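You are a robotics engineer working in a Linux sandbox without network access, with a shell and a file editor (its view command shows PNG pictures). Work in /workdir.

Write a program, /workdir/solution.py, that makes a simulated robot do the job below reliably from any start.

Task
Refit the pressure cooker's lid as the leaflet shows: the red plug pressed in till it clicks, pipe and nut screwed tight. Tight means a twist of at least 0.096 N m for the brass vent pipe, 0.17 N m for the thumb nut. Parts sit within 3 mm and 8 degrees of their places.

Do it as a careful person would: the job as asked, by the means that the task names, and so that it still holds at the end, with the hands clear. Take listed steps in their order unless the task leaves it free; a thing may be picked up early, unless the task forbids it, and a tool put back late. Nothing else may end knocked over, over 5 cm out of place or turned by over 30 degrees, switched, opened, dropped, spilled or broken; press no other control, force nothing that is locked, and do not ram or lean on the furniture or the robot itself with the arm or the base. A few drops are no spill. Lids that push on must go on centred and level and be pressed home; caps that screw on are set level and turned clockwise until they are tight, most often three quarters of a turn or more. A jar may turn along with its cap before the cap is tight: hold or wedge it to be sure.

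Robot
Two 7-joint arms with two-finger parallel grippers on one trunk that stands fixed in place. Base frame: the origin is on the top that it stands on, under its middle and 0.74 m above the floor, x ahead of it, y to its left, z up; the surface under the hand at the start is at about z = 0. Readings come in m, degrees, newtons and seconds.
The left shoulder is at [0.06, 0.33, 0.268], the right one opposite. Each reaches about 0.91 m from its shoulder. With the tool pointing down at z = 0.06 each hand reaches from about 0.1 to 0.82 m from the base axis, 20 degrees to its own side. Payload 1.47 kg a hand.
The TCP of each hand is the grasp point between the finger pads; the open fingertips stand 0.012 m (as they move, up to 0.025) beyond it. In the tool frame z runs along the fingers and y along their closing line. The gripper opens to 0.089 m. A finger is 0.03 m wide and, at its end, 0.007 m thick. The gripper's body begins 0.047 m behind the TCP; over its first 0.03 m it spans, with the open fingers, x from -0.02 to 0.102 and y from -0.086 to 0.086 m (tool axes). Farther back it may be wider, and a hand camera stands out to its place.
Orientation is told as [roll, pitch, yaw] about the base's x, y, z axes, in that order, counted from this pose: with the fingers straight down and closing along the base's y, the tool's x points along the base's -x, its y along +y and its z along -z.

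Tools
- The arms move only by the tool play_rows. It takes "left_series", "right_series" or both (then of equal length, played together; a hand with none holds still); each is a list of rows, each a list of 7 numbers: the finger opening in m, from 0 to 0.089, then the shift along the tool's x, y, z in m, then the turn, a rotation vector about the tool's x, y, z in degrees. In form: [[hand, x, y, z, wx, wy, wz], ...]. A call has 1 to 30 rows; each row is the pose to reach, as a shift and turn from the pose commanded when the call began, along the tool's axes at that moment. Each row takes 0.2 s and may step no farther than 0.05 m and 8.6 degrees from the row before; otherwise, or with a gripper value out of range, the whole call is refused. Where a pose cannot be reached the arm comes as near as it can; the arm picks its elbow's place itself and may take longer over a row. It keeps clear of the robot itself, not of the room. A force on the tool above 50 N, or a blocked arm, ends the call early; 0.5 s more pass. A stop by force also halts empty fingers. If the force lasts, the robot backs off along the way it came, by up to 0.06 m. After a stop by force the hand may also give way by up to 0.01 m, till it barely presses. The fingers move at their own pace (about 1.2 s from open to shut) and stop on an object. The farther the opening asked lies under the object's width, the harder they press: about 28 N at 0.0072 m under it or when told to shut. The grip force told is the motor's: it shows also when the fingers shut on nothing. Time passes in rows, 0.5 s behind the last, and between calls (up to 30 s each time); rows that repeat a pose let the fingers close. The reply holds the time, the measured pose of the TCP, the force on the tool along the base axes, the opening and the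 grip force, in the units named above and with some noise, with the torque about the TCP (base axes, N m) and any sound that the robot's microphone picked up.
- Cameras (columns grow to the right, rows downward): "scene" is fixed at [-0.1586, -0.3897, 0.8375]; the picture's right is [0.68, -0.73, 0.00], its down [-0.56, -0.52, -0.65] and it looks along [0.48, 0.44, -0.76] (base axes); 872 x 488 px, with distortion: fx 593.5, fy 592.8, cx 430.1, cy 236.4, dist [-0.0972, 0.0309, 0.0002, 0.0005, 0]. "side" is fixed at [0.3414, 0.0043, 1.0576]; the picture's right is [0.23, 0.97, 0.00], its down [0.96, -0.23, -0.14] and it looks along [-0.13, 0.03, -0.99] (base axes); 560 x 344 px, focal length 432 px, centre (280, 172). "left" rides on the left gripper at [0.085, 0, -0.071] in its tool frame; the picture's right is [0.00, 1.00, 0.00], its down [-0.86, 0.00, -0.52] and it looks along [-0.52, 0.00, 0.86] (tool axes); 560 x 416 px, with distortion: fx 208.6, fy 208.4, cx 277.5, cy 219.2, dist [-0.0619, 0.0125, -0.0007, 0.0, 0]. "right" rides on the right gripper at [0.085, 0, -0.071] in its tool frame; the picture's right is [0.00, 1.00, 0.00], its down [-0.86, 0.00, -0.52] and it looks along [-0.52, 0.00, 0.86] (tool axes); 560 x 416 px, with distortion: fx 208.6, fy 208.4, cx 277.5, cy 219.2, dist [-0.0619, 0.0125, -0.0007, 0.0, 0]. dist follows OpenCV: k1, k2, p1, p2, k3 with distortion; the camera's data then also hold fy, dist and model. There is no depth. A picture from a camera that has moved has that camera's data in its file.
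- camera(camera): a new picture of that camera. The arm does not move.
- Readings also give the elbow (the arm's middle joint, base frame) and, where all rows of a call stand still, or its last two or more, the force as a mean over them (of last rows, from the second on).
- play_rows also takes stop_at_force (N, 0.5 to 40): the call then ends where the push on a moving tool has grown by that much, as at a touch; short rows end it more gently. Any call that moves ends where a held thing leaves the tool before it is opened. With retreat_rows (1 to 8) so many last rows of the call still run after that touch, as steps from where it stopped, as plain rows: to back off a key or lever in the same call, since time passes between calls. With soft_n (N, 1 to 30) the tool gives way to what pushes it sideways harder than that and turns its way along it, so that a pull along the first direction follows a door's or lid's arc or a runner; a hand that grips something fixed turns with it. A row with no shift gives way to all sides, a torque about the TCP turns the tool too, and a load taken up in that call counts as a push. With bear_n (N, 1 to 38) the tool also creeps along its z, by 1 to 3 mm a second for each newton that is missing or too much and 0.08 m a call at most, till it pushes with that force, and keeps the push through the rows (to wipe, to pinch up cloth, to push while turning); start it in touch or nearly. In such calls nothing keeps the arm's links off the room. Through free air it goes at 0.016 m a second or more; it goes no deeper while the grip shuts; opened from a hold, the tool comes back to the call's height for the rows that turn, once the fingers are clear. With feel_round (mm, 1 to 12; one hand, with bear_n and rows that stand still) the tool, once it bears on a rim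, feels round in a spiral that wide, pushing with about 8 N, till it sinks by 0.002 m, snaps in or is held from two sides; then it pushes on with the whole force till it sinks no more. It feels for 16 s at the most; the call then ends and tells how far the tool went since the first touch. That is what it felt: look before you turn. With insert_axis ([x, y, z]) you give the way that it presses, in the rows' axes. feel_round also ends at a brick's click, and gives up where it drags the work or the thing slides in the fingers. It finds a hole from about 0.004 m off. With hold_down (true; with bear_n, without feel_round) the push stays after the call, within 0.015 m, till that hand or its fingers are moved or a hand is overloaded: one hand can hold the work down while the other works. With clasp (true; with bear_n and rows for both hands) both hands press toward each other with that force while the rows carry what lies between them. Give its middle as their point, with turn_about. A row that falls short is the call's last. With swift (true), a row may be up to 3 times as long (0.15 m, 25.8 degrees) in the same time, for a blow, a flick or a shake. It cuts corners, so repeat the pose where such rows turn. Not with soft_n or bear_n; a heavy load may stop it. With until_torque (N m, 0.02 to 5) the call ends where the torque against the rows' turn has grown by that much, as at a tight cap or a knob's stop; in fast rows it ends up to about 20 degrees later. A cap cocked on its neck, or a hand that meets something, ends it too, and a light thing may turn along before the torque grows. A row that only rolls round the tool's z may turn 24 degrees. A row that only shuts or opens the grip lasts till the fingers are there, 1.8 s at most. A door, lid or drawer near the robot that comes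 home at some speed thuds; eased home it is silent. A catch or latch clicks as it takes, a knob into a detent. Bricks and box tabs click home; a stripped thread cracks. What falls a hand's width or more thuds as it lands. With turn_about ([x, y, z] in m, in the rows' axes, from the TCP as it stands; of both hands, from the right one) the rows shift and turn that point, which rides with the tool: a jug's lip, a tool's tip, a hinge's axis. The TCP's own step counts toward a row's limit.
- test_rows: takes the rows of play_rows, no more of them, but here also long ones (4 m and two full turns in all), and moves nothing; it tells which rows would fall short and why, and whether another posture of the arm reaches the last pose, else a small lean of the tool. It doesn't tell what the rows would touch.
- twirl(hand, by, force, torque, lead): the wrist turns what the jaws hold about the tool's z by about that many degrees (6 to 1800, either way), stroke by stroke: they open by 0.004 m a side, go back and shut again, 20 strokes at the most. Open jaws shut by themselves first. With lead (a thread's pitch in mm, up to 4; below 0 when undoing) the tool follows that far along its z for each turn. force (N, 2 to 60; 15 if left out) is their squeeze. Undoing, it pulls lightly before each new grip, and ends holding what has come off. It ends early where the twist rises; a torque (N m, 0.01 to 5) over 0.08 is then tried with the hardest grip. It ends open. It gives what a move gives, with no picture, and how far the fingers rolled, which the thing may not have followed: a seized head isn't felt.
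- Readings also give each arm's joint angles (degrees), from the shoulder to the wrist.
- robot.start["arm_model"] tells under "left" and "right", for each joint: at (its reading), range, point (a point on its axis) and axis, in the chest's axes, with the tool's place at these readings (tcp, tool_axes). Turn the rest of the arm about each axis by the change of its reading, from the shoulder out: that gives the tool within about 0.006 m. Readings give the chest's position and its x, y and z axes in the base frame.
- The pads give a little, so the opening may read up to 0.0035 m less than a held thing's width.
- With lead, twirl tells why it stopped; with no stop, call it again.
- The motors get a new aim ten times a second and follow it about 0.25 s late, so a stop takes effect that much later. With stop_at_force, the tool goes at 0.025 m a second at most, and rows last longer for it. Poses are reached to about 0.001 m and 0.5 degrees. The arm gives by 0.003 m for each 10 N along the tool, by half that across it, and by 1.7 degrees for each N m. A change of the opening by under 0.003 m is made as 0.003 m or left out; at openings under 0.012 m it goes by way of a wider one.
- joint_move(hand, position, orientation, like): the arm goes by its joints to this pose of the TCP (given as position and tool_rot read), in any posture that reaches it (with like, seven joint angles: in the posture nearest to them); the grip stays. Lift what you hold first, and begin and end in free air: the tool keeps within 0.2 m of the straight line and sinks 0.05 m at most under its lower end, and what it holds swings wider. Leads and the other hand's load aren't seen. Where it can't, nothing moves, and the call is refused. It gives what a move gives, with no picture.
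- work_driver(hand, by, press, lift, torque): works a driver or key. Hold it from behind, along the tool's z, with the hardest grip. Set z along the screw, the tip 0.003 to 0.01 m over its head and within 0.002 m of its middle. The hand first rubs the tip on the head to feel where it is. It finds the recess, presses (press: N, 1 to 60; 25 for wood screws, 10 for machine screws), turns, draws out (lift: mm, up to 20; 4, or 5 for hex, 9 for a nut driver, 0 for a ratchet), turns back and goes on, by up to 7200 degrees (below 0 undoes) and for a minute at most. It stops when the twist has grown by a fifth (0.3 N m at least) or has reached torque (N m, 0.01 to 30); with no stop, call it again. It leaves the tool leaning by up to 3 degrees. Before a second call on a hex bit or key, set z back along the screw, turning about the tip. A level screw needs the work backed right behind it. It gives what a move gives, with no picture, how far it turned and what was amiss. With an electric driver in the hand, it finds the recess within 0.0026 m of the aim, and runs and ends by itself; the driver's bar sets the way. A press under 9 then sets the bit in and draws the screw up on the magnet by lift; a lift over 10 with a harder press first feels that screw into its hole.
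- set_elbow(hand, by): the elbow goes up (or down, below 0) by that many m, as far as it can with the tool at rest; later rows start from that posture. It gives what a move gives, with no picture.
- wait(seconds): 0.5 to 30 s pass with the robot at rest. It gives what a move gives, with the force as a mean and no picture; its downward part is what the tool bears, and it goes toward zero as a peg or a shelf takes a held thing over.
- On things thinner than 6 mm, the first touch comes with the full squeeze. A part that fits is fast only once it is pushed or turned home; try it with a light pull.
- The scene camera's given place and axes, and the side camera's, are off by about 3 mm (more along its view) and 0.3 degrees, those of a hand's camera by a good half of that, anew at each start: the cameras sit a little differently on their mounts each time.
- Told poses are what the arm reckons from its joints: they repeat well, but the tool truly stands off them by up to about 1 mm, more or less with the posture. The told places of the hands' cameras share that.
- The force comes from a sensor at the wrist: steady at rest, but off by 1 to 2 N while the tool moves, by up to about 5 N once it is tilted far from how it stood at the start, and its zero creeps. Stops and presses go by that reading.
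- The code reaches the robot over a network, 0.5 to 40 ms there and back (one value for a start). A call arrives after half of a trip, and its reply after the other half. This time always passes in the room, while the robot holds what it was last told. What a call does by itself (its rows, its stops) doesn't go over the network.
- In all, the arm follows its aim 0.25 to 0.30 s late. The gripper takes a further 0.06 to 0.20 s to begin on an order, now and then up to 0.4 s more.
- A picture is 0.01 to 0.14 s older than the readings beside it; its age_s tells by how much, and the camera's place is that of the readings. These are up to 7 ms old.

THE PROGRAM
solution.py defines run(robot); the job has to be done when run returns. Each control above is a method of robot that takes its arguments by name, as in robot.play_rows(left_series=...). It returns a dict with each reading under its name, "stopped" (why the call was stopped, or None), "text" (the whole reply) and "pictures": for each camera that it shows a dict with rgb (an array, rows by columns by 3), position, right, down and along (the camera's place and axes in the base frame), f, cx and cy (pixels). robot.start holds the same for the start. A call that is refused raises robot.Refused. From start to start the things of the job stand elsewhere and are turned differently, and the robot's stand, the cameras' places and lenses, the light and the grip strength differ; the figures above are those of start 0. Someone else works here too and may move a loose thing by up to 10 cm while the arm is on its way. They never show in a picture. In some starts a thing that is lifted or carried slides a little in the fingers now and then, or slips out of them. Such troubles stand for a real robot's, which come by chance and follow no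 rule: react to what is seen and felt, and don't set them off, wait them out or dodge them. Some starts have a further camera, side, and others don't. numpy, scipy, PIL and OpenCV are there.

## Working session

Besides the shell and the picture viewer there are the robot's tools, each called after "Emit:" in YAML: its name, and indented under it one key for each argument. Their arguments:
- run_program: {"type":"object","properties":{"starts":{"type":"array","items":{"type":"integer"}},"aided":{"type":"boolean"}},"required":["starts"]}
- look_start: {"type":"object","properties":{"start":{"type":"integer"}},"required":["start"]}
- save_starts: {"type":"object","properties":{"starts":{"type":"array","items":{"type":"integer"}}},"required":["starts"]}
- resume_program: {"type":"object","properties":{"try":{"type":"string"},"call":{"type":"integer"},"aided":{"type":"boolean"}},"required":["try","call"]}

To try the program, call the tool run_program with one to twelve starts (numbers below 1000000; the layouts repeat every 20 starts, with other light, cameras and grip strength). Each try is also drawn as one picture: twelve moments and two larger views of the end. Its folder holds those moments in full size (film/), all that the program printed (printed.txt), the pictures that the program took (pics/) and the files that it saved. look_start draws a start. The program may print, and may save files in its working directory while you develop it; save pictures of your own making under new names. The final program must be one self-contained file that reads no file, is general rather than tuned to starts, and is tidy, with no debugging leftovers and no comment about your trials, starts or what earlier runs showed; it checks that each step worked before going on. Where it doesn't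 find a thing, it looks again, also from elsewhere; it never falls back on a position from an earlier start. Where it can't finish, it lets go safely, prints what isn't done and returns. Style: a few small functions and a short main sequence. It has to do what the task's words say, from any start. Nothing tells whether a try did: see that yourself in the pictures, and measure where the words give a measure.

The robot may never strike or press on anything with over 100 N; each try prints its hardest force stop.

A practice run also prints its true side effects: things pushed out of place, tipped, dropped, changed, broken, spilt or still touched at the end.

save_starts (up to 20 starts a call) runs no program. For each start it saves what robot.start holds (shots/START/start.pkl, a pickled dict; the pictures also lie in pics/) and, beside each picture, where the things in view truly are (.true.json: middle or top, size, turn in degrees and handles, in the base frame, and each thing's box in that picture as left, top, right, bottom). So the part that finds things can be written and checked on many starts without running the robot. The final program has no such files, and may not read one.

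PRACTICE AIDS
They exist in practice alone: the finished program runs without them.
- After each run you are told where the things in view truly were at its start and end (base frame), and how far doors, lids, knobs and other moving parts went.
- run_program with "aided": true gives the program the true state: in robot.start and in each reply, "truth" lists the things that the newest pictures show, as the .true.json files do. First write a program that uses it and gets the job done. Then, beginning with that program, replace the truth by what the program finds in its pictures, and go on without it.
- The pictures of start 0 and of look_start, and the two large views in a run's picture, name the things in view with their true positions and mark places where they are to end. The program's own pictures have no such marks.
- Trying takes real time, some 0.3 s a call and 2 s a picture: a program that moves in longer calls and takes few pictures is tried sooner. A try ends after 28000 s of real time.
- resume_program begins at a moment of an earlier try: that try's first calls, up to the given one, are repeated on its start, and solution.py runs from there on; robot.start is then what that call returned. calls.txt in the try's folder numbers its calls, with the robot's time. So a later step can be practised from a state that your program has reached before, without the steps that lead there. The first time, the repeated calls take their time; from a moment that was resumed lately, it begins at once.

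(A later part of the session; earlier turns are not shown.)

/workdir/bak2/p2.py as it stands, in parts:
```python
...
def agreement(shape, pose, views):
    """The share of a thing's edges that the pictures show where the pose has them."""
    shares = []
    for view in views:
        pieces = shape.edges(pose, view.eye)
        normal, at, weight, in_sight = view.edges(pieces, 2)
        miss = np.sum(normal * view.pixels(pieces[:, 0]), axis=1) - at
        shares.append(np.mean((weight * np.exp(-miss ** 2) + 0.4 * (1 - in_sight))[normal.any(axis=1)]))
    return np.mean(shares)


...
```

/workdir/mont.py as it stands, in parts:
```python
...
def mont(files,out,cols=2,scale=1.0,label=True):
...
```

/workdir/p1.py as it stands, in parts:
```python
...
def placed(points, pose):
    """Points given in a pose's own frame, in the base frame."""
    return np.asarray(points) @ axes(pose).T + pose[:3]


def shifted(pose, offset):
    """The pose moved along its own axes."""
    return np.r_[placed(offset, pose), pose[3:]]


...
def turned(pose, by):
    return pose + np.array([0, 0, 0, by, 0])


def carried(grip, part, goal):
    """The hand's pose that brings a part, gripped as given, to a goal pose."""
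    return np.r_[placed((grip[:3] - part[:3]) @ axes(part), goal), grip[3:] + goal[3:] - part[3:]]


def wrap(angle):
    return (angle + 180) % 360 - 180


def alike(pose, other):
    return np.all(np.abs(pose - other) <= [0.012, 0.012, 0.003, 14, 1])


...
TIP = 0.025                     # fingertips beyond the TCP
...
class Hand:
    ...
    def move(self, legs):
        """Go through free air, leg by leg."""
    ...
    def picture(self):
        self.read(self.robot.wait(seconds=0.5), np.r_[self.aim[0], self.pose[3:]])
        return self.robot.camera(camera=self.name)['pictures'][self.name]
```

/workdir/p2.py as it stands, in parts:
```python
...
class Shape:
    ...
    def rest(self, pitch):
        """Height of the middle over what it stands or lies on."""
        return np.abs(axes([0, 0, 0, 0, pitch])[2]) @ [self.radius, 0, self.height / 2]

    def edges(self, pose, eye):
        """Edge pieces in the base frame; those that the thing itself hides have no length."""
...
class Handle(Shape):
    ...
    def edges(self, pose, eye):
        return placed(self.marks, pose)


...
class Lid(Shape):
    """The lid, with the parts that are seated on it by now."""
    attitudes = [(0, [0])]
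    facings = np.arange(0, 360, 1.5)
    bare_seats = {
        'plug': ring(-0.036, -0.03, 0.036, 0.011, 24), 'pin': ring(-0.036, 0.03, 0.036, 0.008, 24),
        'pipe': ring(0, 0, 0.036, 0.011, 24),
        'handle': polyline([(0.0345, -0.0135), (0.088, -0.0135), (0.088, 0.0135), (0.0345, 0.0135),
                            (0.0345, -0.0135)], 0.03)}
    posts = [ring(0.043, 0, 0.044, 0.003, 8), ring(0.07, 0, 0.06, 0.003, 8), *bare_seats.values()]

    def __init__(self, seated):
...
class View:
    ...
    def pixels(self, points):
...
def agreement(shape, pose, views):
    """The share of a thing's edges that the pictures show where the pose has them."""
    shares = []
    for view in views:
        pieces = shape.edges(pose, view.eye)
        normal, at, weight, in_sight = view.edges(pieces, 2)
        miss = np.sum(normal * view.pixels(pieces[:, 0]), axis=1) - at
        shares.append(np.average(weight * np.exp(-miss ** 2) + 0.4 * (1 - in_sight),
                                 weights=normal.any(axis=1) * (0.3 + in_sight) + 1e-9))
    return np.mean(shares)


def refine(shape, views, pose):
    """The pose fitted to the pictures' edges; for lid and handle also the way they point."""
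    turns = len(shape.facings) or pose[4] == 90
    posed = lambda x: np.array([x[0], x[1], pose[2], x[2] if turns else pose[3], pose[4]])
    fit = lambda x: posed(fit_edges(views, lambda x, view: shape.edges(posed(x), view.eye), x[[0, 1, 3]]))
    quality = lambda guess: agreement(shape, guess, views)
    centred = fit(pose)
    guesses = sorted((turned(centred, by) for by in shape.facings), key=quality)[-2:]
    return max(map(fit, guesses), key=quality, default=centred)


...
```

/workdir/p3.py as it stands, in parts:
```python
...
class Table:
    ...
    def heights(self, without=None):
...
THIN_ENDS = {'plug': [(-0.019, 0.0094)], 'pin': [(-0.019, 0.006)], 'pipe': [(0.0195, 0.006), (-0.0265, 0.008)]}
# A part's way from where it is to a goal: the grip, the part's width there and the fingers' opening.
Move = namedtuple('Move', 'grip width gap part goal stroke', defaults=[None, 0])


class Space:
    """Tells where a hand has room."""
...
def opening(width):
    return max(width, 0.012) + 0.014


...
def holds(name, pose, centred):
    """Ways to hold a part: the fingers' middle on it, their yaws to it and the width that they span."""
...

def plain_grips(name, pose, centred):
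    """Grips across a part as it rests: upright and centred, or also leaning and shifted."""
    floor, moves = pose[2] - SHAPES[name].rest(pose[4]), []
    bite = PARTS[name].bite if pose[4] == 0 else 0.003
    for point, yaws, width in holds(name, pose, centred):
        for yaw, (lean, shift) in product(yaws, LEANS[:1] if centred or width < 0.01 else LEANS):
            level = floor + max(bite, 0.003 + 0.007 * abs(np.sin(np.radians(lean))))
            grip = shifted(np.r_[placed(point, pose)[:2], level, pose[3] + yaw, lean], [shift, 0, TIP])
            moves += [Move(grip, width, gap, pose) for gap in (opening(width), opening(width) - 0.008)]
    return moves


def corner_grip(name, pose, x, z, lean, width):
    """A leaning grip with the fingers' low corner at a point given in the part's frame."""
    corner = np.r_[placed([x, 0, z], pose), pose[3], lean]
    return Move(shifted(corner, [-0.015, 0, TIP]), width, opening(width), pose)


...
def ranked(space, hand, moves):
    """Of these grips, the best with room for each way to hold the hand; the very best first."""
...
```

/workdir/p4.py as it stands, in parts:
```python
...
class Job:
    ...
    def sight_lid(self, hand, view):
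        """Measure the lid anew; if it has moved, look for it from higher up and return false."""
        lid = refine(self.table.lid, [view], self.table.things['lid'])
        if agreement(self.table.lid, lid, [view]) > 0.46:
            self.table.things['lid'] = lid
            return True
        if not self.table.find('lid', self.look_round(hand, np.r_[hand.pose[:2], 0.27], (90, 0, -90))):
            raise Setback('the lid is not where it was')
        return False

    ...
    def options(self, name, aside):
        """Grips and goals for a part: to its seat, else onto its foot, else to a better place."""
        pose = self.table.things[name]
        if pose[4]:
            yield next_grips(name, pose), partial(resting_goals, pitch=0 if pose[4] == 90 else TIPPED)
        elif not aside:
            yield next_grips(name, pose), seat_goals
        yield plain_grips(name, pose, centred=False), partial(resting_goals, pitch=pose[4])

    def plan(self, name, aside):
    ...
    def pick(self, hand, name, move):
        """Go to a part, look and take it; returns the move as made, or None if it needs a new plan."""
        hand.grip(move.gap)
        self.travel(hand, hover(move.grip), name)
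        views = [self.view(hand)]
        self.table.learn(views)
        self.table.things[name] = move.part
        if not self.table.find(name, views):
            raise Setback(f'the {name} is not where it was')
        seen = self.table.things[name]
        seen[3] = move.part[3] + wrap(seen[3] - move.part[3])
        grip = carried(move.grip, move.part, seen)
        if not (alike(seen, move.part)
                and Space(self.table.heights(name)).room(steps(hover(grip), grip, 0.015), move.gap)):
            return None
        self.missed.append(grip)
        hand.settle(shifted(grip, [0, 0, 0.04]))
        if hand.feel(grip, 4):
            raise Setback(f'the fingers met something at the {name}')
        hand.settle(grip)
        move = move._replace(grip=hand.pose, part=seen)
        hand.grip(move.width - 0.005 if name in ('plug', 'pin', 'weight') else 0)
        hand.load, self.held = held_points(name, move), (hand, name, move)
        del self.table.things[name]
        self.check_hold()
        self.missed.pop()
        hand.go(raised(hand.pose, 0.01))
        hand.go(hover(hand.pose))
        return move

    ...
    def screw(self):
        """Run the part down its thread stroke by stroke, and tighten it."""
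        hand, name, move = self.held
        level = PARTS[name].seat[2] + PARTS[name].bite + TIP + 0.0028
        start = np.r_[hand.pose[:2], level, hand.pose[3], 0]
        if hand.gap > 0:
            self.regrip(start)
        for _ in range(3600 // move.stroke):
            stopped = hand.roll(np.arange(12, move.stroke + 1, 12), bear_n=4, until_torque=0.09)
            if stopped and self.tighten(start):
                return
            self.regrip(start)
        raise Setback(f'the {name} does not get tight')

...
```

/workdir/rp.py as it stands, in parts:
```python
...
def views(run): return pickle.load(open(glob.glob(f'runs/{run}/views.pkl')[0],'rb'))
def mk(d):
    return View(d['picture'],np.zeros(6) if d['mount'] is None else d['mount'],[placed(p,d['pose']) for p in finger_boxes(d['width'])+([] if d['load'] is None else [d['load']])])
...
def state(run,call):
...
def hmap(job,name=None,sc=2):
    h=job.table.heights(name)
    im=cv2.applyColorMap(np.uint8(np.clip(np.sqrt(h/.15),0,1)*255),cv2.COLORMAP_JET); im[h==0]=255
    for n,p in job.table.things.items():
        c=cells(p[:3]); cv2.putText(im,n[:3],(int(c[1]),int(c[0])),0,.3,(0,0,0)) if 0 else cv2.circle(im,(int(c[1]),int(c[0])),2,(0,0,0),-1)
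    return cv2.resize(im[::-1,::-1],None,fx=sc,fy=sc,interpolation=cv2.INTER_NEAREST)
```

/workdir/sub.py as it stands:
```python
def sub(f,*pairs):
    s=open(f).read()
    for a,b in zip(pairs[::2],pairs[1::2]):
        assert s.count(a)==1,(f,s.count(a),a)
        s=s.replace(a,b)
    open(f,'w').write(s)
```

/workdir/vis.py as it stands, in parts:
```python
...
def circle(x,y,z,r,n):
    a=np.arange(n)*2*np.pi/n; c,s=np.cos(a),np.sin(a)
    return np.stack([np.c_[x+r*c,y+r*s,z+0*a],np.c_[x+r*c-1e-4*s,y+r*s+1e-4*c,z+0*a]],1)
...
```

Emit:
run_program:
  starts: [3,13,7,11,2,12]
  aided: true

```text
start 3: the program ran to its end; ended at 701 s after 450 calls; force stops 0; side effects: none; picture: runs/029_start3/film.png
truly, at the start (base frame, m): small cooker lid middle [0.255, -0.092, 0.03], turned 153.0 degrees; yellow pressure pin middle [0.047, -0.102, 0.011], turned 38.0 degrees; valve weight middle [0.314, 0.088, 0.016], turned -30.0 degrees; black lid handle middle [0.214, -0.373, 0.008], turned 31.0 degrees; red safety plug middle [0.384, 0.091, 0.01], turned -93.0 degrees; brass vent pipe middle [0.118, 0.085, 0.01], turned -19.0 degrees; thumb nut middle [0.374, -0.369, 0.007], turned -173.0 degrees; leaflet middle [0.534, -0.1, 0.133], turned -90.0 degrees; valve board middle [0.18, 0.17, 0.009], turned -90.0 degrees
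truly, at the end (base frame, m): small cooker lid middle [0.25, -0.09, 0.03], turned 140.0 degrees; yellow pressure pin middle [0.258, -0.137, 0.038], turned 55.0 degrees; valve weight middle [0.25, -0.09, 0.066], turned -54.0 degrees; black lid handle middle [0.163, -0.018, 0.038], turned 140.0 degrees; red safety plug middle [0.297, -0.09, 0.038], turned -121.0 degrees; brass vent pipe middle [0.25, -0.09, 0.047], turned 80.0 degrees; thumb nut middle [0.197, -0.045, 0.053], turned -21.0 degrees
The lid is refitted.
END calls 450 tests 18 t 700 real 1328 cpu 44

start 13: the program ran to its end; ended at 904 s after 586 calls; force stops 0; side effects: none; picture: runs/029_start13/film.png
truly, at the start (base frame, m): small cooker lid middle [0.226, -0.117, 0.03], turned -74.0 degrees; yellow pressure pin middle [0.266, 0.059, 0.011], turned -176.0 degrees; valve weight middle [0.311, 0.277, 0.016], turned -14.0 degrees; black lid handle middle [-0.01, -0.187, 0.008], turned -107.0 degrees; red safety plug middle [0.114, 0.127, 0.01], turned -97.0 degrees; brass vent pipe middle [0.286, 0.168, 0.01], turned -20.0 degrees; thumb nut middle [0.374, -0.104, 0.007], turned 7.0 degrees; leaflet middle [0.527, -0.014, 0.133], turned -91.0 degrees; valve board middle [0.18, 0.27, 0.009], turned -90.0 degrees
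truly, at the end (base frame, m): small cooker lid middle [0.227, -0.119, 0.03], turned -76.0 degrees; yellow pressure pin middle [0.247, -0.078, 0.038], turned -163.0 degrees; valve weight middle [0.227, -0.12, 0.066], turned -69.0 degrees; black lid handle middle [-0.01, -0.187, 0.008], turned -107.0 degrees; red safety plug middle [0.189, -0.092, 0.038], turned -129.0 degrees; brass vent pipe middle [0.227, -0.119, 0.047], turned 114.0 degrees; thumb nut middle [0.374, -0.104, 0.007], turned 7.0 degrees
Setback: the handle is out of reach
Setback: the handle is out of reach
Setback: the handle is out of reach
Setback: the handle is out of reach
Setback: the handle is out of reach
Setback: the handle is out of reach
Setback: the handle is out of reach
Setback: the handle is out of reach
Not done: handle, nut.
END calls 586 tests 67 t 904 real 1482 cpu 105

start 7: the program ran to its end; ended at 819 s after 532 calls; force stops 0; side effects: none; picture: runs/029_start7/film.png
truly, at the start (base frame, m): small cooker lid middle [0.175, -0.02, 0.03], turned -74.0 degrees; yellow pressure pin middle [0.321, -0.08, 0.011], turned 138.0 degrees; valve weight middle [0.373, -0.049, 0.016], turned 57.0 degrees; black lid handle middle [0.51, -0.219, 0.008], turned 171.0 degrees; red safety plug middle [0.408, 0.202, 0.01], turned -59.0 degrees; brass vent pipe middle [0.166, 0.165, 0.01], turned 146.0 degrees; thumb nut middle [0.364, -0.166, 0.007], turned 173.0 degrees; leaflet middle [0.602, 0.053, 0.133], turned -86.0 degrees; valve board middle [0.28, 0.22, 0.009], turned -90.0 degrees
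truly, at the end (base frame, m): small cooker lid middle [0.178, -0.016, 0.03], turned -93.0 degrees; yellow pressure pin middle [0.21, 0.018, 0.038], turned 144.0 degrees; valve weight middle [0.177, -0.016, 0.066], turned 28.0 degrees; black lid handle middle [0.172, -0.129, 0.038], turned -93.0 degrees; red safety plug middle [0.15, 0.021, 0.038], turned -80.0 degrees; brass vent pipe middle [0.178, -0.016, 0.047], turned 22.0 degrees; thumb nut middle [0.174, -0.086, 0.053], turned -72.0 degrees
Setback: the left hand did not get through: stopped in row 1 (left hand): the held thing left the tool; the commanded pose is now the measured one
The lid is refitted.
END calls 532 tests 22 t 819 real 1500 cpu 53

start 11: the program ran to its end; ended at 919 s after 613 calls; force stops 0; side effects: none; picture: runs/029_start11/film.png
truly, at the start (base frame, m): small cooker lid middle [0.324, 0.031, 0.03], turned -87.0 degrees; yellow pressure pin middle [0.162, 0.354, 0.011], turned 180.0 degrees; valve weight middle [0.316, 0.259, 0.016], turned -37.0 degrees; black lid handle middle [0.161, -0.145, 0.008], turned -173.0 degrees; red safety plug middle [0.318, 0.156, 0.01], turned 21.0 degrees; brass vent pipe middle [0.112, 0.13, 0.01], turned -91.0 degrees; thumb nut middle [0.372, -0.155, 0.007], turned 133.0 degrees; leaflet middle [0.566, -0.046, 0.133], turned -95.0 degrees; valve board middle [0.23, 0.32, 0.009], turned -90.0 degrees
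truly, at the end (base frame, m): small cooker lid middle [0.324, 0.026, 0.03], turned -92.0 degrees; yellow pressure pin middle [0.355, 0.061, 0.038], turned -138.0 degrees; valve weight middle [0.324, 0.026, 0.066], turned -73.0 degrees; black lid handle middle [0.32, -0.087, 0.038], turned -93.0 degrees; red safety plug middle [0.295, 0.063, 0.038], turned -8.0 degrees; brass vent pipe middle [0.324, 0.026, 0.047], turned -4.0 degrees; thumb nut middle [0.322, -0.044, 0.053], turned -32.0 degrees
Setback: the plug is not in the fingers
Setback: the lid cannot be measured
The lid is refitted.
END calls 613 tests 38 t 918 real 1517 cpu 67

start 2: the program ran to its end; ended at 836 s after 600 calls; force stops 0; side effects: none; picture: runs/029_start2/film.png
truly, at the start (base frame, m): small cooker lid middle [0.219, -0.011, 0.03], turned -34.0 degrees; yellow pressure pin middle [0.458, 0.173, 0.011], turned 97.0 degrees; valve weight middle [0.151, 0.241, 0.016], turned -131.0 degrees; black lid handle middle [0.226, -0.208, 0.008], turned 28.0 degrees; red safety plug middle [0.393, 0.094, 0.01], turned 16.0 degrees; brass vent pipe middle [0.467, 0.087, 0.01], turned 43.0 degrees; thumb nut middle [0.185, -0.392, 0.007], turned -152.0 degrees; valve board middle [0.28, 0.22, 0.009], turned -90.0 degrees; leaflet middle [0.624, -0.109, 0.133], turned -92.0 degrees
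truly, at the end (base frame, m): small cooker lid middle [0.217, -0.01, 0.03], turned -48.0 degrees; yellow pressure pin middle [0.216, 0.037, 0.038], turned 36.0 degrees; valve weight middle [0.218, -0.01, 0.066], turned -74.0 degrees; black lid handle middle [0.293, -0.095, 0.038], turned -49.0 degrees; red safety plug middle [0.171, -0.003, 0.038], turned -28.0 degrees; brass vent pipe middle [0.217, -0.01, 0.047], turned -58.0 degrees; thumb nut middle [0.264, -0.062, 0.053], turned 107.0 degrees
Setback: the left hand did not get through: stopped in row 2 (left hand): the held thing left the tool; the commanded pose is now the measured one
The lid is refitted.
END calls 600 tests 62 t 836 real 1461 cpu 52

start 12: the program ran to its end; ended at 831 s after 528 calls; force stops 0; side effects: none; picture: runs/029_start12/film.png
truly, at the start (base frame, m): small cooker lid middle [0.253, 0.078, 0.03], turned -88.0 degrees; yellow pressure pin middle [0.339, 0.211, 0.011], turned -26.0 degrees; valve weight middle [0.278, 0.217, 0.016], turned -157.0 degrees; black lid handle middle [0.126, -0.112, 0.008], turned -16.0 degrees; red safety plug middle [0.298, 0.267, 0.01], turned -7.0 degrees; brass vent pipe middle [0.244, 0.339, 0.01], turned -32.0 degrees; thumb nut middle [0.253, -0.063, 0.007], turned 161.0 degrees; leaflet middle [0.478, 0.068, 0.133], turned -94.0 degrees; valve board middle [0.18, 0.32, 0.009], turned -90.0 degrees
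truly, at the end (base frame, m): small cooker lid middle [0.254, 0.081, 0.03], turned -90.0 degrees; yellow pressure pin middle [0.284, 0.117, 0.038], turned 24.0 degrees; valve weight middle [0.254, 0.08, 0.066], turned 179.0 degrees; black lid handle middle [0.255, -0.033, 0.038], turned -90.0 degrees; red safety plug middle [0.224, 0.116, 0.038], turned -13.0 degrees; brass vent pipe middle [0.254, 0.081, 0.047], turned -109.0 degrees; thumb nut middle [0.254, 0.011, 0.053], turned -7.0 degrees
Setback: the fingers met something at the pin
The lid is refitted.
END calls 528 tests 22 t 831 real 1388 cpu 54
```

```bash
cd /workdir; grep -n "test:\|plan\|SETBACK" runs/029_start13/log.txt | sed -n '/plan weight/,$p' | cut -c1-200 | head -24; echo; grep -h "sight_lid\|SETBACK\|plan handle\|find lid list" runs/029_start11/log.txt | cut -c1-170 | tail -22; echo;  grep -h "sight_lid\|tighten\|bear_n': 1" runs/029_start7/log.txt | cut -c1-170
```

```text
68:c262 t396 plan weight False -> (L Move(grip[309.5 276.4 40.0 165.0 0] w29/43 goal[225.2 -116.3 66.0 -54.7 0] 0)) 
79:c291 t435   test: left hand would fall short: row 3, 4, 5, 6, 7, 8, 9, 10, 11, 12 (row 3: the arm would meet the other arm; short by 0.009 m and 1.0
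80:c292 t435   test: left hand would fall short: row 3, 4, 5, 6, 7, 8, 9, 10, 11, 12 (row 3: the arm would meet the other arm; short by 0.014 m and 2.0
81:c293 t435   test: left hand would fall short: row 3, 4, 5, 6, 7, 8, 9, 10, 11, 12 (row 3: the arm would meet the other arm; short by 0.011 m and 2.0
82:c294 t435   test: left hand would fall short: row 3, 4, 5, 6, 7, 8, 9, 10, 11, 12, 13 (row 3: the arm would meet the other arm; short by 0.006 m and
83:c295 t435   test: left hand would fall short: row 3, 4, 5, 6, 7, 8, 9, 10, 11, 12 (row 3: the arm would meet the other arm; short by 0.011 m and 2.0
84:c296 t435   test: left hand would fall short: row 3, 4, 5, 6, 7, 8, 9, 10, 11, 12, 13 (row 3: the arm would meet the other arm; short by 0.006 m and
85:c296 t435 SETBACK the handle is out of reach (None, None)
90:c326 t488   test: left hand would fall short: row 15, 16, 17 (row 15: the arm would meet the other arm; short by 0.067 m and 9.0 degrees; another po
91:c327 t488   test: left hand would fall short: row 14, 15, 16, 17, 18 (row 14: the arm would meet the other arm; short by 0.023 m and 3.0 degrees; an
92:c328 t488   test: left hand would fall short: row 14, 15, 16, 17, 18 (row 14: the arm would meet the other arm; short by 0.004 m and 0.0 degrees; an
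93:c329 t488   test: left hand would fall short: row 18, 19, 20, 21, 22 (row 18: the arm would meet the other arm; short by 0.035 m and 4.0 degrees; an
94:c330 t488   test: left hand would fall short: row 15, 16, 17, 18, 19 (row 15: the arm would meet the other arm; short by 0.028 m and 3.0 degrees; an
95:c331 t488   test: left hand would fall short: row 14, 15, 16, 17, 18 (row 14: the arm would meet the other arm; short by 0.017 m and 2.0 degrees; an
96:c332 t488   test: left hand would fall short: row 18, 19, 20, 21, 22 (row 18: the arm would meet the other arm; short by 0.052 m and 6.0 degrees; no
97:c332 t488 SETBACK the handle is out of reach (None, None)
102:c364 t548   test: left hand would fall short: row 15, 16, 17, 18 (row 15: the arm would meet the other arm; short by 0.074 m and 10.0 degrees; anoth
103:c365 t548   test: left hand would fall short: row 14, 15, 16, 17, 18 (row 14: the arm would meet the other arm; short by 0.024 m and 3.0 degrees; an
104:c366 t548   test: left hand would fall short: row 14, 15, 16, 17, 18 (row 14: the arm would meet the other arm; short by 0.006 m and 1.0 degrees; an
105:c367 t548   test: left hand would fall short: row 18, 19, 20, 21, 22 (row 18: the arm would meet the other arm; short by 0.033 m and 4.0 degrees; no
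106:c368 t548   test: left hand would fall short: row 14, 15, 16, 17, 18 (row 14: the arm would meet the other arm; short by 0.017 m and 2.0 degrees; an
107:c369 t548   test: left hand would fall short: row 15, 16, 17, 18, 19 (row 15: the arm would meet the other arm; short by 0.027 m and 3.0 degrees; an
108:c370 t548   test: left hand would fall short: row 18, 19, 20, 21, 22 (row 18: the arm would meet the other arm; short by 0.05 m and 6.0 degrees; no 
109:c370 t548 SETBACK the handle is out of reach (None, None)

c49 t74 find lid list -> True [323.3 31.6 13.2 273.0 0] <lid 324 31 f0 y-87 t0> [0.76]
c62 t102 find lid list -> True [320.8 29.7 13.2 273.4 0] <lid 324 31 f0 y-87 t0> [0.76]
c76 t136 SETBACK the plug is not in the fingers (0.0128, 0.0888)
c129 t218 sight_lid L View -> True [321.7 30.3 13.2 273.0 0] <lid 324 31 f0 y-87 t0> agree 0.82
c199 t307 sight_lid L View -> True [321.9 27.1 13.2 274.0 0] <lid 324 28 f0 y-86 t0> agree 0.78
c286 t403 sight_lid L View -> True [321.8 26.4 13.2 273.9 0] <lid 323 27 f0 y-86 t0> agree 0.82
c367 t528 sight_lid L View -> True [321.2 24.5 13.2 629.1 0] <lid 323 25 f0 y-90 t0> agree 0.74
c409 t585 plan handle False -> (L Move(grip[209.7 -138.0 28.0 7.0 0] w28/42 goal[319.5 -89.0 38.0 629.1 0] 0)) 
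c429 t611 sight_lid L View -> True [321.6 24.4 13.2 774.4 0] <lid 323 25 f0 y-90 t0> agree 0.54
c432 t618 sight_lid L View -> True [321.7 24.4 13.2 988.5 0] <lid 323 25 f0 y-90 t0> agree 0.70
c435 t624 sight_lid L View -> True [321.5 24.4 13.2 1133.9 0] <lid 323 25 f0 y-90 t0> agree 0.56
c435 t624 SETBACK the lid cannot be measured (None, None)
c477 t698 plan handle False -> (L Move(grip[397.8 277.0 28.0 270.6 0] w28/42 goal[320.2 -88.9 38.0 1349.3 0] 0)) 
c495 t722 sight_lid L View -> True [321.4 24.4 13.2 1348.8 0] <lid 323 25 f0 y-90 t0> agree 0.52
c523 t761 sight_lid R View -> True [321.6 26.0 13.2 1348.4 0] <lid 323 25 f0 y-91 t0> agree 0.70

c80 t146 sight_lid L View -> True [176.3 -19.3 13.2 646.2 0] <lid 175 -20 f0 y-74 t0> agree 0.84
c112 t190 sight_lid R View -> True [175.4 -21.3 13.2 1006.3 0] <lid 175 -20 f0 y-74 t0> agree 0.84
c268 t406 sight_lid L View -> True [177.0 -19.2 13.2 1006.0 0] <lid 176 -20 f0 y-74 t0> agree 0.82
c324 t505      {'bear_n': 10} [177.9 -20.3  66.9] -166.0 F [-0.3, 3.5, 11.0] Mz 0.13 gap 0.0189 
c324 t505 tighten [177.7 -19.4 67.3 198.4 0] -> True 
c351 t535 sight_lid L View -> True [175.2 -21.5 13.2 1348.4 0] <lid 174 -22 f0 y-91 t0> agree 0.75
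c406 t604 sight_lid R View -> True [174.3 -23.0 13.2 1708.7 0] <lid 174 -21 f0 y-91 t0> agree 0.76
c433 t638 sight_lid R View -> True [174.1 -22.0 13.2 1708.7 0] <lid 174 -21 f0 y-91 t0> agree 0.76
c521 t799      {'bear_n': 10} [173.5 -87.2  76.1] -29.4 F [-1.0, -1.4, 9.0] Mz 0.19 gap 0.0245 
c522 t800      {'bear_n': 10} [173.6 -87.2  76. ] -33.6 F [0.3, -2.0, 8.7] Mz 0.29 gap 0.0248 
c522 t800 tighten [172.8 -90.4 76.8 334.6 0] -> True 
```

View /workdir/runs/029_start13/film.png

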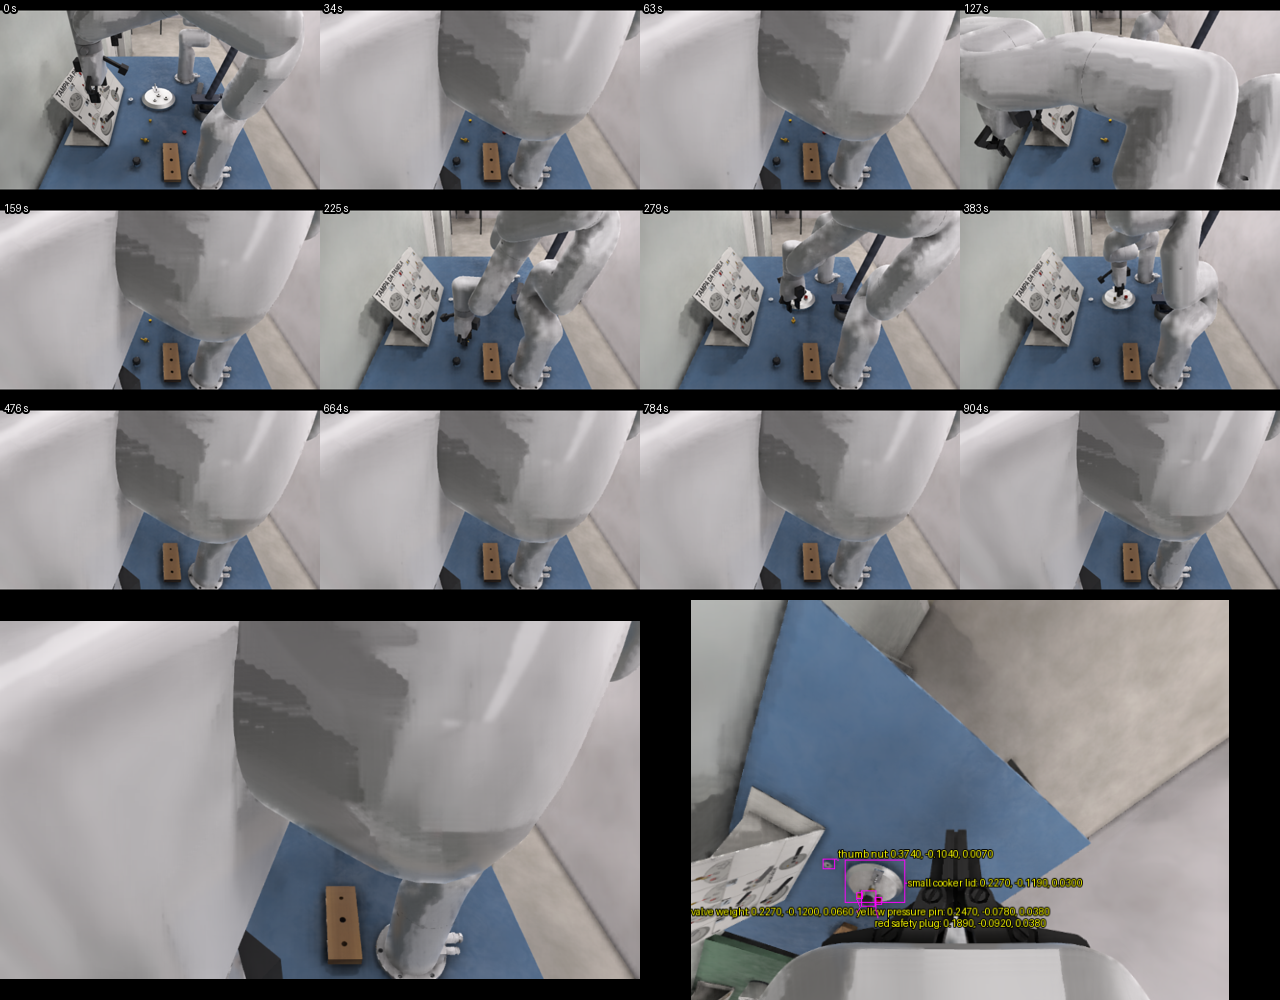

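```bash
cd /workdir && cat kin.py | head -60; cat x2.py | head -40; python3 - <<'E'
from rp import *
job=state('029_start13',330)
T=job.table; sp=Space(T.heights('handle')); p=T.things['handle']; print(p)
for h in job.hands:
    for c in (True,False):
        print(h.name,c,[(m.grip*[1e3,1e3,1e3,1,1]).round().tolist() for m in ranked(sp,h,plain_grips('handle',p,c))])
cv2.imwrite('v/a.png',hmap(job,None,2))
E
grep "test:" runs/029_start13/log.txt | sed -n '8,12p'
```

```text
import numpy as np, pickle
from scipy.spatial.transform import Rotation as Rot
from base import rpy2R,R2rpy
def rot(axis,a):
    K=np.array([[0,-axis[2],axis[1]],[axis[2],0,-axis[0]],[-axis[1],axis[0],0]])
    return np.eye(3)+np.sin(a)*K+(1-np.cos(a))*K@K
class Kin:
    def __init__(s,start,name):
        m=start['arm_model'][name]; C=np.array(start['chest axes']).T; c=np.array(start['chest position'])
        s.at=np.array(m['at']); s.rng=np.array(m['range']); s.pt=np.array(m['point'])@C.T+c
        s.ax=np.array(m['axis'])@C.T; s.ax/=np.linalg.norm(s.ax,axis=1)[:,None]
        s.tcp=C@m['tcp']+c; s.R=C@np.array(m['tool_axes']).T
    def fk(s,q):
        R=np.eye(3); t=np.zeros(3); P=[];A=[]
        for p,a,d in zip(s.pt,s.ax,np.radians(q-s.at)):
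            P.append(R@p+t); A.append(R@a); Q=rot(a,d); t=t+R@(p-Q@p); R=R@Q
        return R@s.tcp+t,R@s.R,np.array(P),np.array(A)
    def step(s,q,p,R,n=3,bias=None):
        for _ in range(n):
            p0,R0,P,A=s.fk(q); J=np.r_[np.cross(A,p0-P).T,A.T]
            e=np.r_[p-p0,Rot.from_matrix(R@R0.T).as_rotvec()]
            dq=J.T@np.linalg.solve(J@J.T+1e-6*np.eye(6),e); q=q+np.degrees(dq)
        return q
    def line(s,q,p,R,n=40):
        p0,R0,_,_=s.fk(q); w=Rot.from_matrix(R0.T@R).as_rotvec()
        for k in range(1,n+1): q=s.step(q,p0+(p-p0)*k/n,R0@Rot.from_rotvec(w*k/n).as_matrix(),2)
        return q
if __name__=='__main__':
    np.set_printoptions(precision=1,suppress=True)
    st=pickle.load(open('shots/0/start.pkl','rb'))
    K=Kin(st,'left'); q=K.at.copy()
    for yaw in (0,45,90,180):
        q=K.line(q,np.array([0.33,0.08,0.16]),rpy2R([0,0,yaw])); print(q)
    print('''obs [  74.8  -16.8  -31.2  143.7  -11.1   51.3 -128.4] [ 67.3 -15.7 -23.9 143.8  -8.1  50.9 -85.7] [ 62.8 -15.3 -19.6 143.8  -6.5  50.9 -42.1] [ 52.1 -14.6  -9.2 144.   -2.9  50.4  44.9]''')
    K=Kin(st,'right'); q=K.at.copy()
    q=K.line(q,np.array([0.3,-0.42,0.3]),rpy2R([0,0,0])); print(q,'obs [51.4, -69.6, -38.7, 138.4, -36.8, 102.9, -153.7]')
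    for n in ('left','right'):
        K=Kin(st,n); p,R,P,A=K.fk(np.zeros(7)); np.set_printoptions(precision=4); print(p,R,P,A,sep='\n')


def _run(robot):
    robot.start['arm_model'] = {'left': {'point': [[0.06, 0.33, 0]]}, 'right': {'point': [[0.06, -0.33, 0]]}}
    h = Hand(robot, 'left')
    rd = h.read
    def read(r, e=None):
        o = rd(r, e); t = r['text'].split('\n')
        print(h.pose, r['left_joint angles'], [l for l in t if not l.startswith(('left_', 'right_', 'time', 'chest'))]); return o
    h.read = read
    g = carried(np.array([.2589, .3295, .028, 148.8, 0]), np.array([.2422, .3396, .0093, 328.8, 90]), np.array([.2412, .3403, .0093, 328.1, 90]))
    print(g)
    h.settle(shifted(g, [0, 0, 0.04])); print('feel'); h.feel(g, 4); print('settle'); h.settle(g)
    print('up'); h.go(raised(h.pose, 0.01)); h.go(hover(h.pose))
[ -0.0099  -0.1861   0.008  253.4917   0.    ]
left True [[4.0, -138.0, 28.0, 73.0, 0.0]]
left False [[-10.0, -186.0, 28.0, 73.0, 0.0], [1.0, -150.0, 28.0, 73.0, 0.0], [-10.0, -187.0, 32.0, 73.0, -20.0], [-21.0, -223.0, 32.0, 73.0, 20.0], [4.0, -139.0, 32.0, 73.0, -20.0], [2.0, -146.0, 32.0, 73.0, -35.0]]
right True []
right False []
c327 t488   test: left hand would fall short: row 14, 15, 16, 17, 18 (row 14: the arm would meet the other arm; short by 0.023 m and 3.0 degrees; an
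c328 t488   test: left hand would fall short: row 14, 15, 16, 17, 18 (row 14: the arm would meet the other arm; short by 0.004 m and 0.0 degrees; an
c329 t488   test: left hand would fall short: row 18, 19, 20, 21, 22 (row 18: the arm would meet the other arm; short by 0.035 m and 4.0 degrees; an
c330 t488   test: left hand would fall short: row 15, 16, 17, 18, 19 (row 15: the arm would meet the other arm; short by 0.028 m and 3.0 degrees; an
c331 t488   test: left hand would fall short: row 14, 15, 16, 17, 18 (row 14: the arm would meet the other arm; short by 0.017 m and 2.0 degrees; an
```

View /workdir/v/a.png

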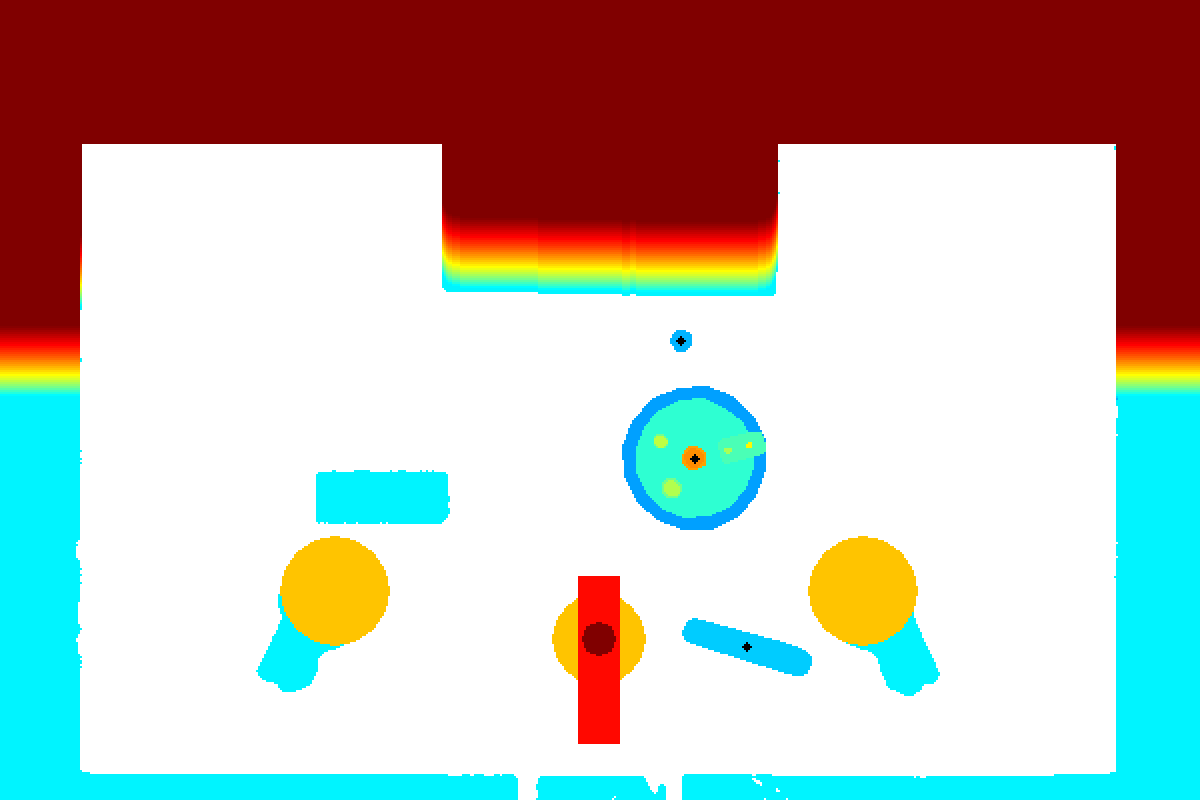

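```bash
cd /workdir && python3 - <<'E'
from rp import *
D=views('029_start13'); o=[]
for d in D[:16]:
    v=mk(d); c=v.pixels(np.array([0,0,.15]))
    if not(0<c[0]<560 and 0<c[1]<380): continue
    im=v.picture['rgb'][:,:,::-1].copy(); im=np.uint8(255*(im/255.)**.7)
    for z in np.arange(0,.45,.05):
        u=v.pixels(np.array([0,0,z])); cv2.circle(im,(int(u[0]),int(u[1])),2,(0,255,0),-1); cv2.putText(im,'%d'%(z*100),(int(u[0])+4,int(u[1])),0,.35,(0,0,255))
    o.append(im)
import glob
for s in (13,0,3):
  for f in sorted(glob.glob(f'shots/{s}/pics/*scene.png'))[:1]: o.append(cv2.resize(cv2.imread(f),(560,416)))
print(len(o)); mont(o[:9],'v/a.png',3)
E
```

```text
7
```

View /workdir/v/a.png

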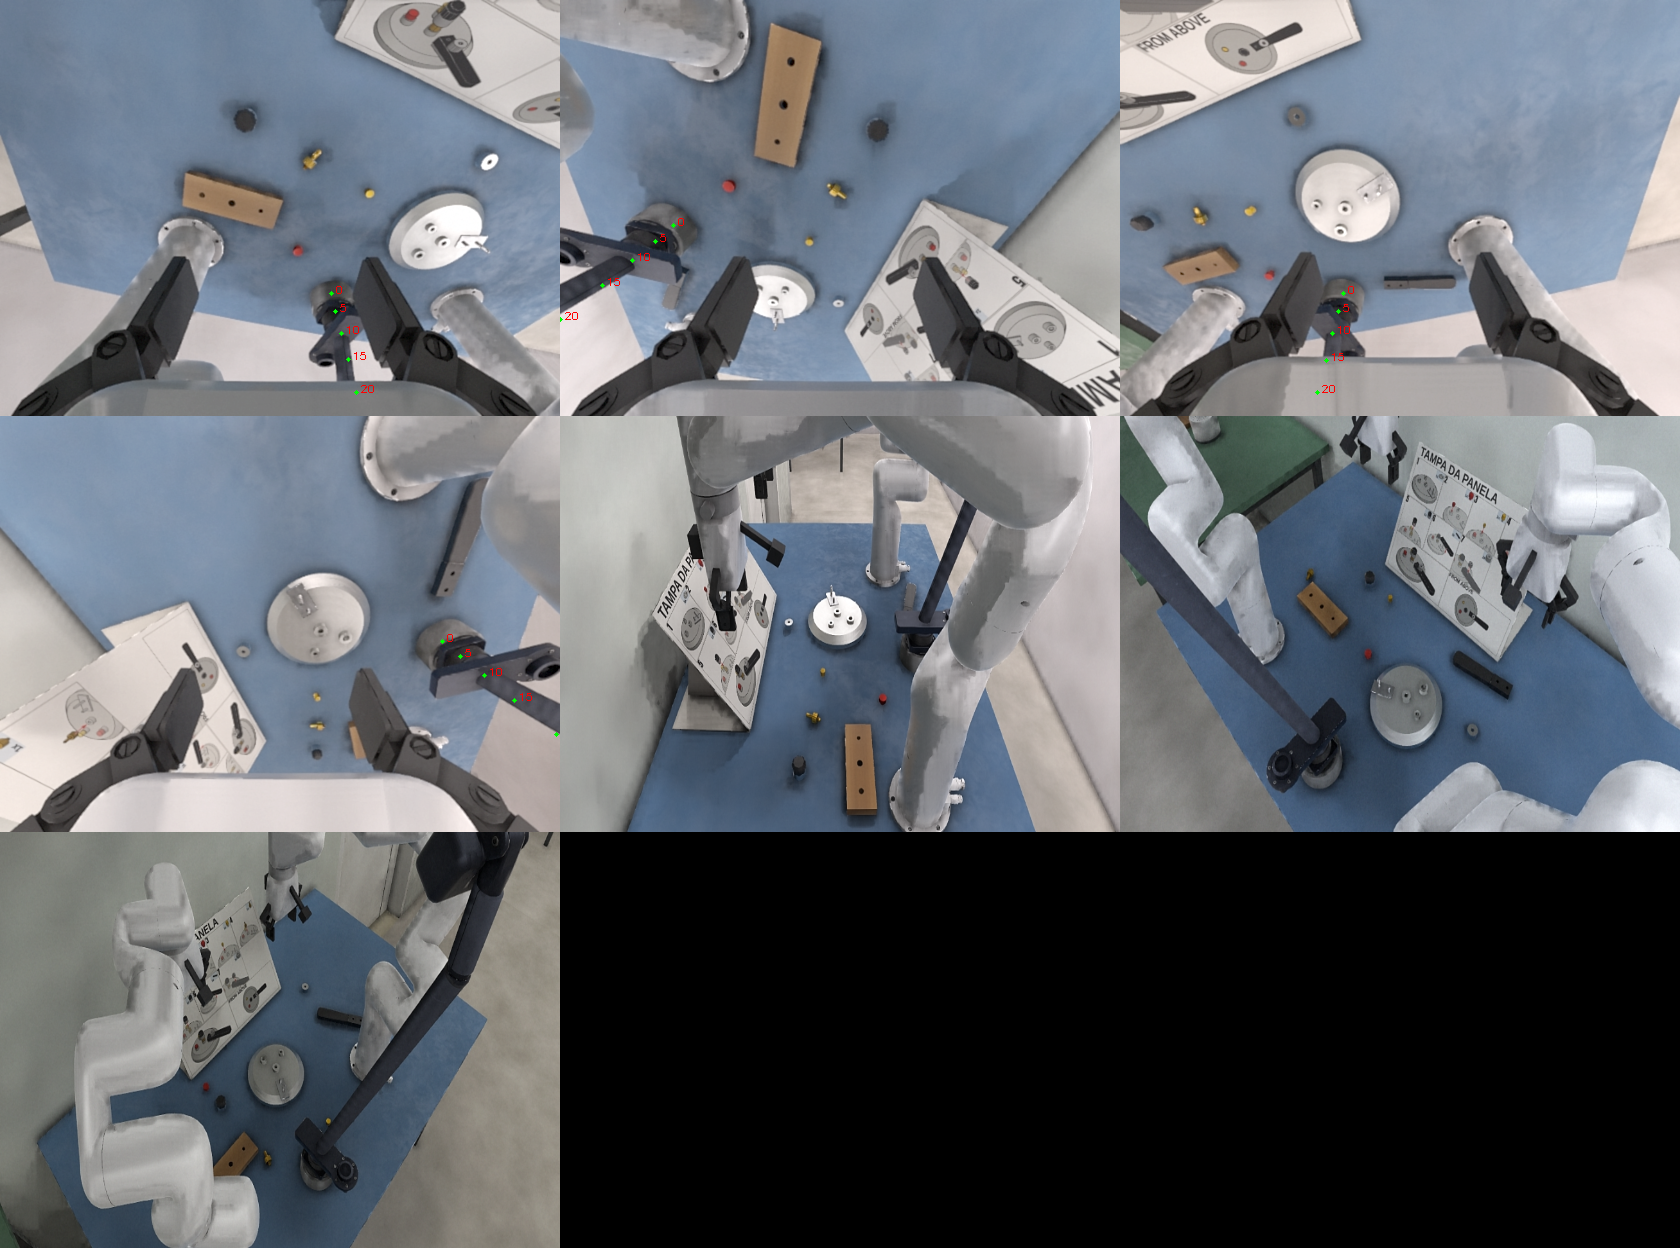

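```bash
cd /workdir && python3 - <<'E'
from sub import sub
sub('p2.py',
"""        shares.append(np.average(weight * np.exp(-miss ** 2) + 0.4 * (1 - in_sight),
                                 weights=normal.any(axis=1) * (0.3 + in_sight) + 1e-9))
""","""        shares.append(np.mean((weight * np.exp(-miss ** 2) + 0.4 * (1 - in_sight))[normal.any(axis=1)]))
""",
'''def refine(shape, views, pose):
    """The pose fitted to the pictures' edges; for lid and handle also the way they point."""
''','''def refine(shape, views, pose, within=180):
    """The pose fitted to the pictures' edges; for lid and handle also the way they point, within an angle."""
''',
"for by in shape.facings), key","for by in shape.facings if abs(by) <= within), key",
"facings = np.arange(0, 360, 1.5)","facings = np.arange(-180, 180, 1.5)")
sub('p3.py',
"""# A part's way from where it is to a goal: the grip, the part's width there and the fingers' opening.
Move = namedtuple('Move', 'grip width gap part goal stroke', defaults=[None, 0])
""","""# A part's way to a goal: the grip, the part's width there, the fingers' opening,
# and the part's pose before and after they shut.
Move = namedtuple('Move', 'grip width gap rest part goal stroke', defaults=[None, 0])
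""",
'''def plain_grips(name, pose, centred):
    """Grips across a part as it rests: upright and centred, or also leaning and shifted."""
''','''def plain_grips(name, pose, centred=False, skews=(0,)):
    """Grips across a part as it rests: upright and centred, or also leaning and shifted.
    Fingers that are set askew turn the part as they shut."""
''',
"""    for point, yaws, width in holds(name, pose, centred):
""","""    for (point, yaws, width), skew in product(holds(name, pose, centred), skews):
        pivot = shifted(pose, point)
        part = carried(pose, pivot, turned(pivot, skew))
        gaps = opening(width) + np.array([0.022] if skew else [0, -0.008])
""",
"""            grip = shifted(np.r_[placed(point, pose)[:2], level, pose[3] + yaw, lean], [shift, 0, TIP])
            moves += [Move(grip, width, gap, pose) for gap in (opening(width), opening(width) - 0.008)]
""","""            grip = shifted(np.r_[pivot[:2], level, part[3] + yaw, lean], [shift, 0, TIP])
            moves += [Move(grip, width, gap, pose, part) for gap in gaps]
""",
"width, opening(width), pose)","width, opening(width), pose, pose)")
sub('p4.py',
"refine(self.table.lid, [view], self.table.things['lid'])","refine(self.table.lid, [view], self.table.things['lid'], 25)",
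"[view]) > 0.46:","[view]) > 0.45:",
"""        yield plain_grips(name, pose, centred=False), partial(resting_goals, pitch=pose[4])
""","""        yield plain_grips(name, pose), partial(resting_goals, pitch=pose[4])
        if name == 'handle':
            yield plain_grips(name, pose, skews=(30, -30)), partial(resting_goals, pitch=0)
""",
"self.table.things[name] = move.part\n","self.table.things[name] = move.rest\n",
"""        seen[3] = move.part[3] + wrap(seen[3] - move.part[3])
        grip = carried(move.grip, move.part, seen)
        if not (alike(seen, move.part)
""","""        seen[3] = move.rest[3] + wrap(seen[3] - move.rest[3])
        grip = carried(move.grip, move.rest, seen)
        if not (alike(seen, move.rest)
""",
"move._replace(grip=hand.pose, part=seen)","move._replace(grip=hand.pose, part=carried(move.part, move.rest, seen))",
"np.arange(12, move.stroke + 1, 12)","np.arange(6, move.stroke + 1, 6)")
E
python3 - <<'E'
from rp import *
job=state('029_start13',330)
T=job.table; sp=Space(T.heights('handle')); p=T.things['handle']; print(p)
for h in job.hands:
    print(h.name,[(m.grip*[1e3,1e3,1e3,1,1]).round().tolist() for m in ranked(sp,h,plain_grips('handle',p,skews=(30,-30)))])
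D=views('029_start11'); o=[]
for d in D:
    if d['call'] in (429,432,435,495):
        v=mk(d); im=v.picture['rgb'][:,:,::-1].copy(); im=np.uint8(255*(im/255.)**.7)
        lid=Lid(d['seated']); t=d['truth']['lid']; p=refine(lid,[v],np.r_[d['things']['lid'][:3],t['yaw']+10,0],25); print(p,t['yaw'],agreement(lid,p,[v]))
        for u in v.pixels(lid.edges(p,v.eye)[:,0]): cv2.circle(im,(int(u[0]),int(u[1])),0,(0,255,0),-1)
        o.append(im)
mont(o[:6],'v/a.png',2)
E
```

```text
[ -0.0099  -0.1861   0.008  253.4917   0.    ]
left [[-10.0, -186.0, 28.0, 103.0, 0.0], [-12.0, -171.0, 28.0, 43.0, 0.0], [7.0, -150.0, 28.0, 103.0, 0.0], [-5.0, -147.0, 28.0, 43.0, 0.0], [-9.0, -185.0, 32.0, 43.0, 20.0], [-4.0, -163.0, 32.0, 43.0, -20.0], [-22.0, -223.0, 32.0, 103.0, 20.0], [-4.0, -181.0, 32.0, 43.0, 35.0], [-8.0, -167.0, 32.0, 43.0, -35.0], [4.0, -139.0, 32.0, 43.0, -20.0], [-1.0, -143.0, 32.0, 43.0, -35.0], [5.0, -137.0, 32.0, 43.0, 20.0]]
right [[-4.0, -181.0, 32.0, 223.0, -35.0], [-4.0, -181.0, 32.0, 403.0, 35.0], [5.0, -137.0, 32.0, 223.0, -20.0], [5.0, -137.0, 32.0, 403.0, 20.0]]
[  0.3214   0.0243   0.0132 -90.84     0.    ] -90.0 0.48783368867359694
[  0.3217   0.0245   0.0132 -91.3897   0.    ] -90.0 0.5840851846900318
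[  0.3215   0.0243   0.0132 -94.9258   0.    ] -90.0 0.4915929662268153
[  0.3215   0.0244   0.0132 -94.9871   0.    ] -90.0 0.4905499791490254
```

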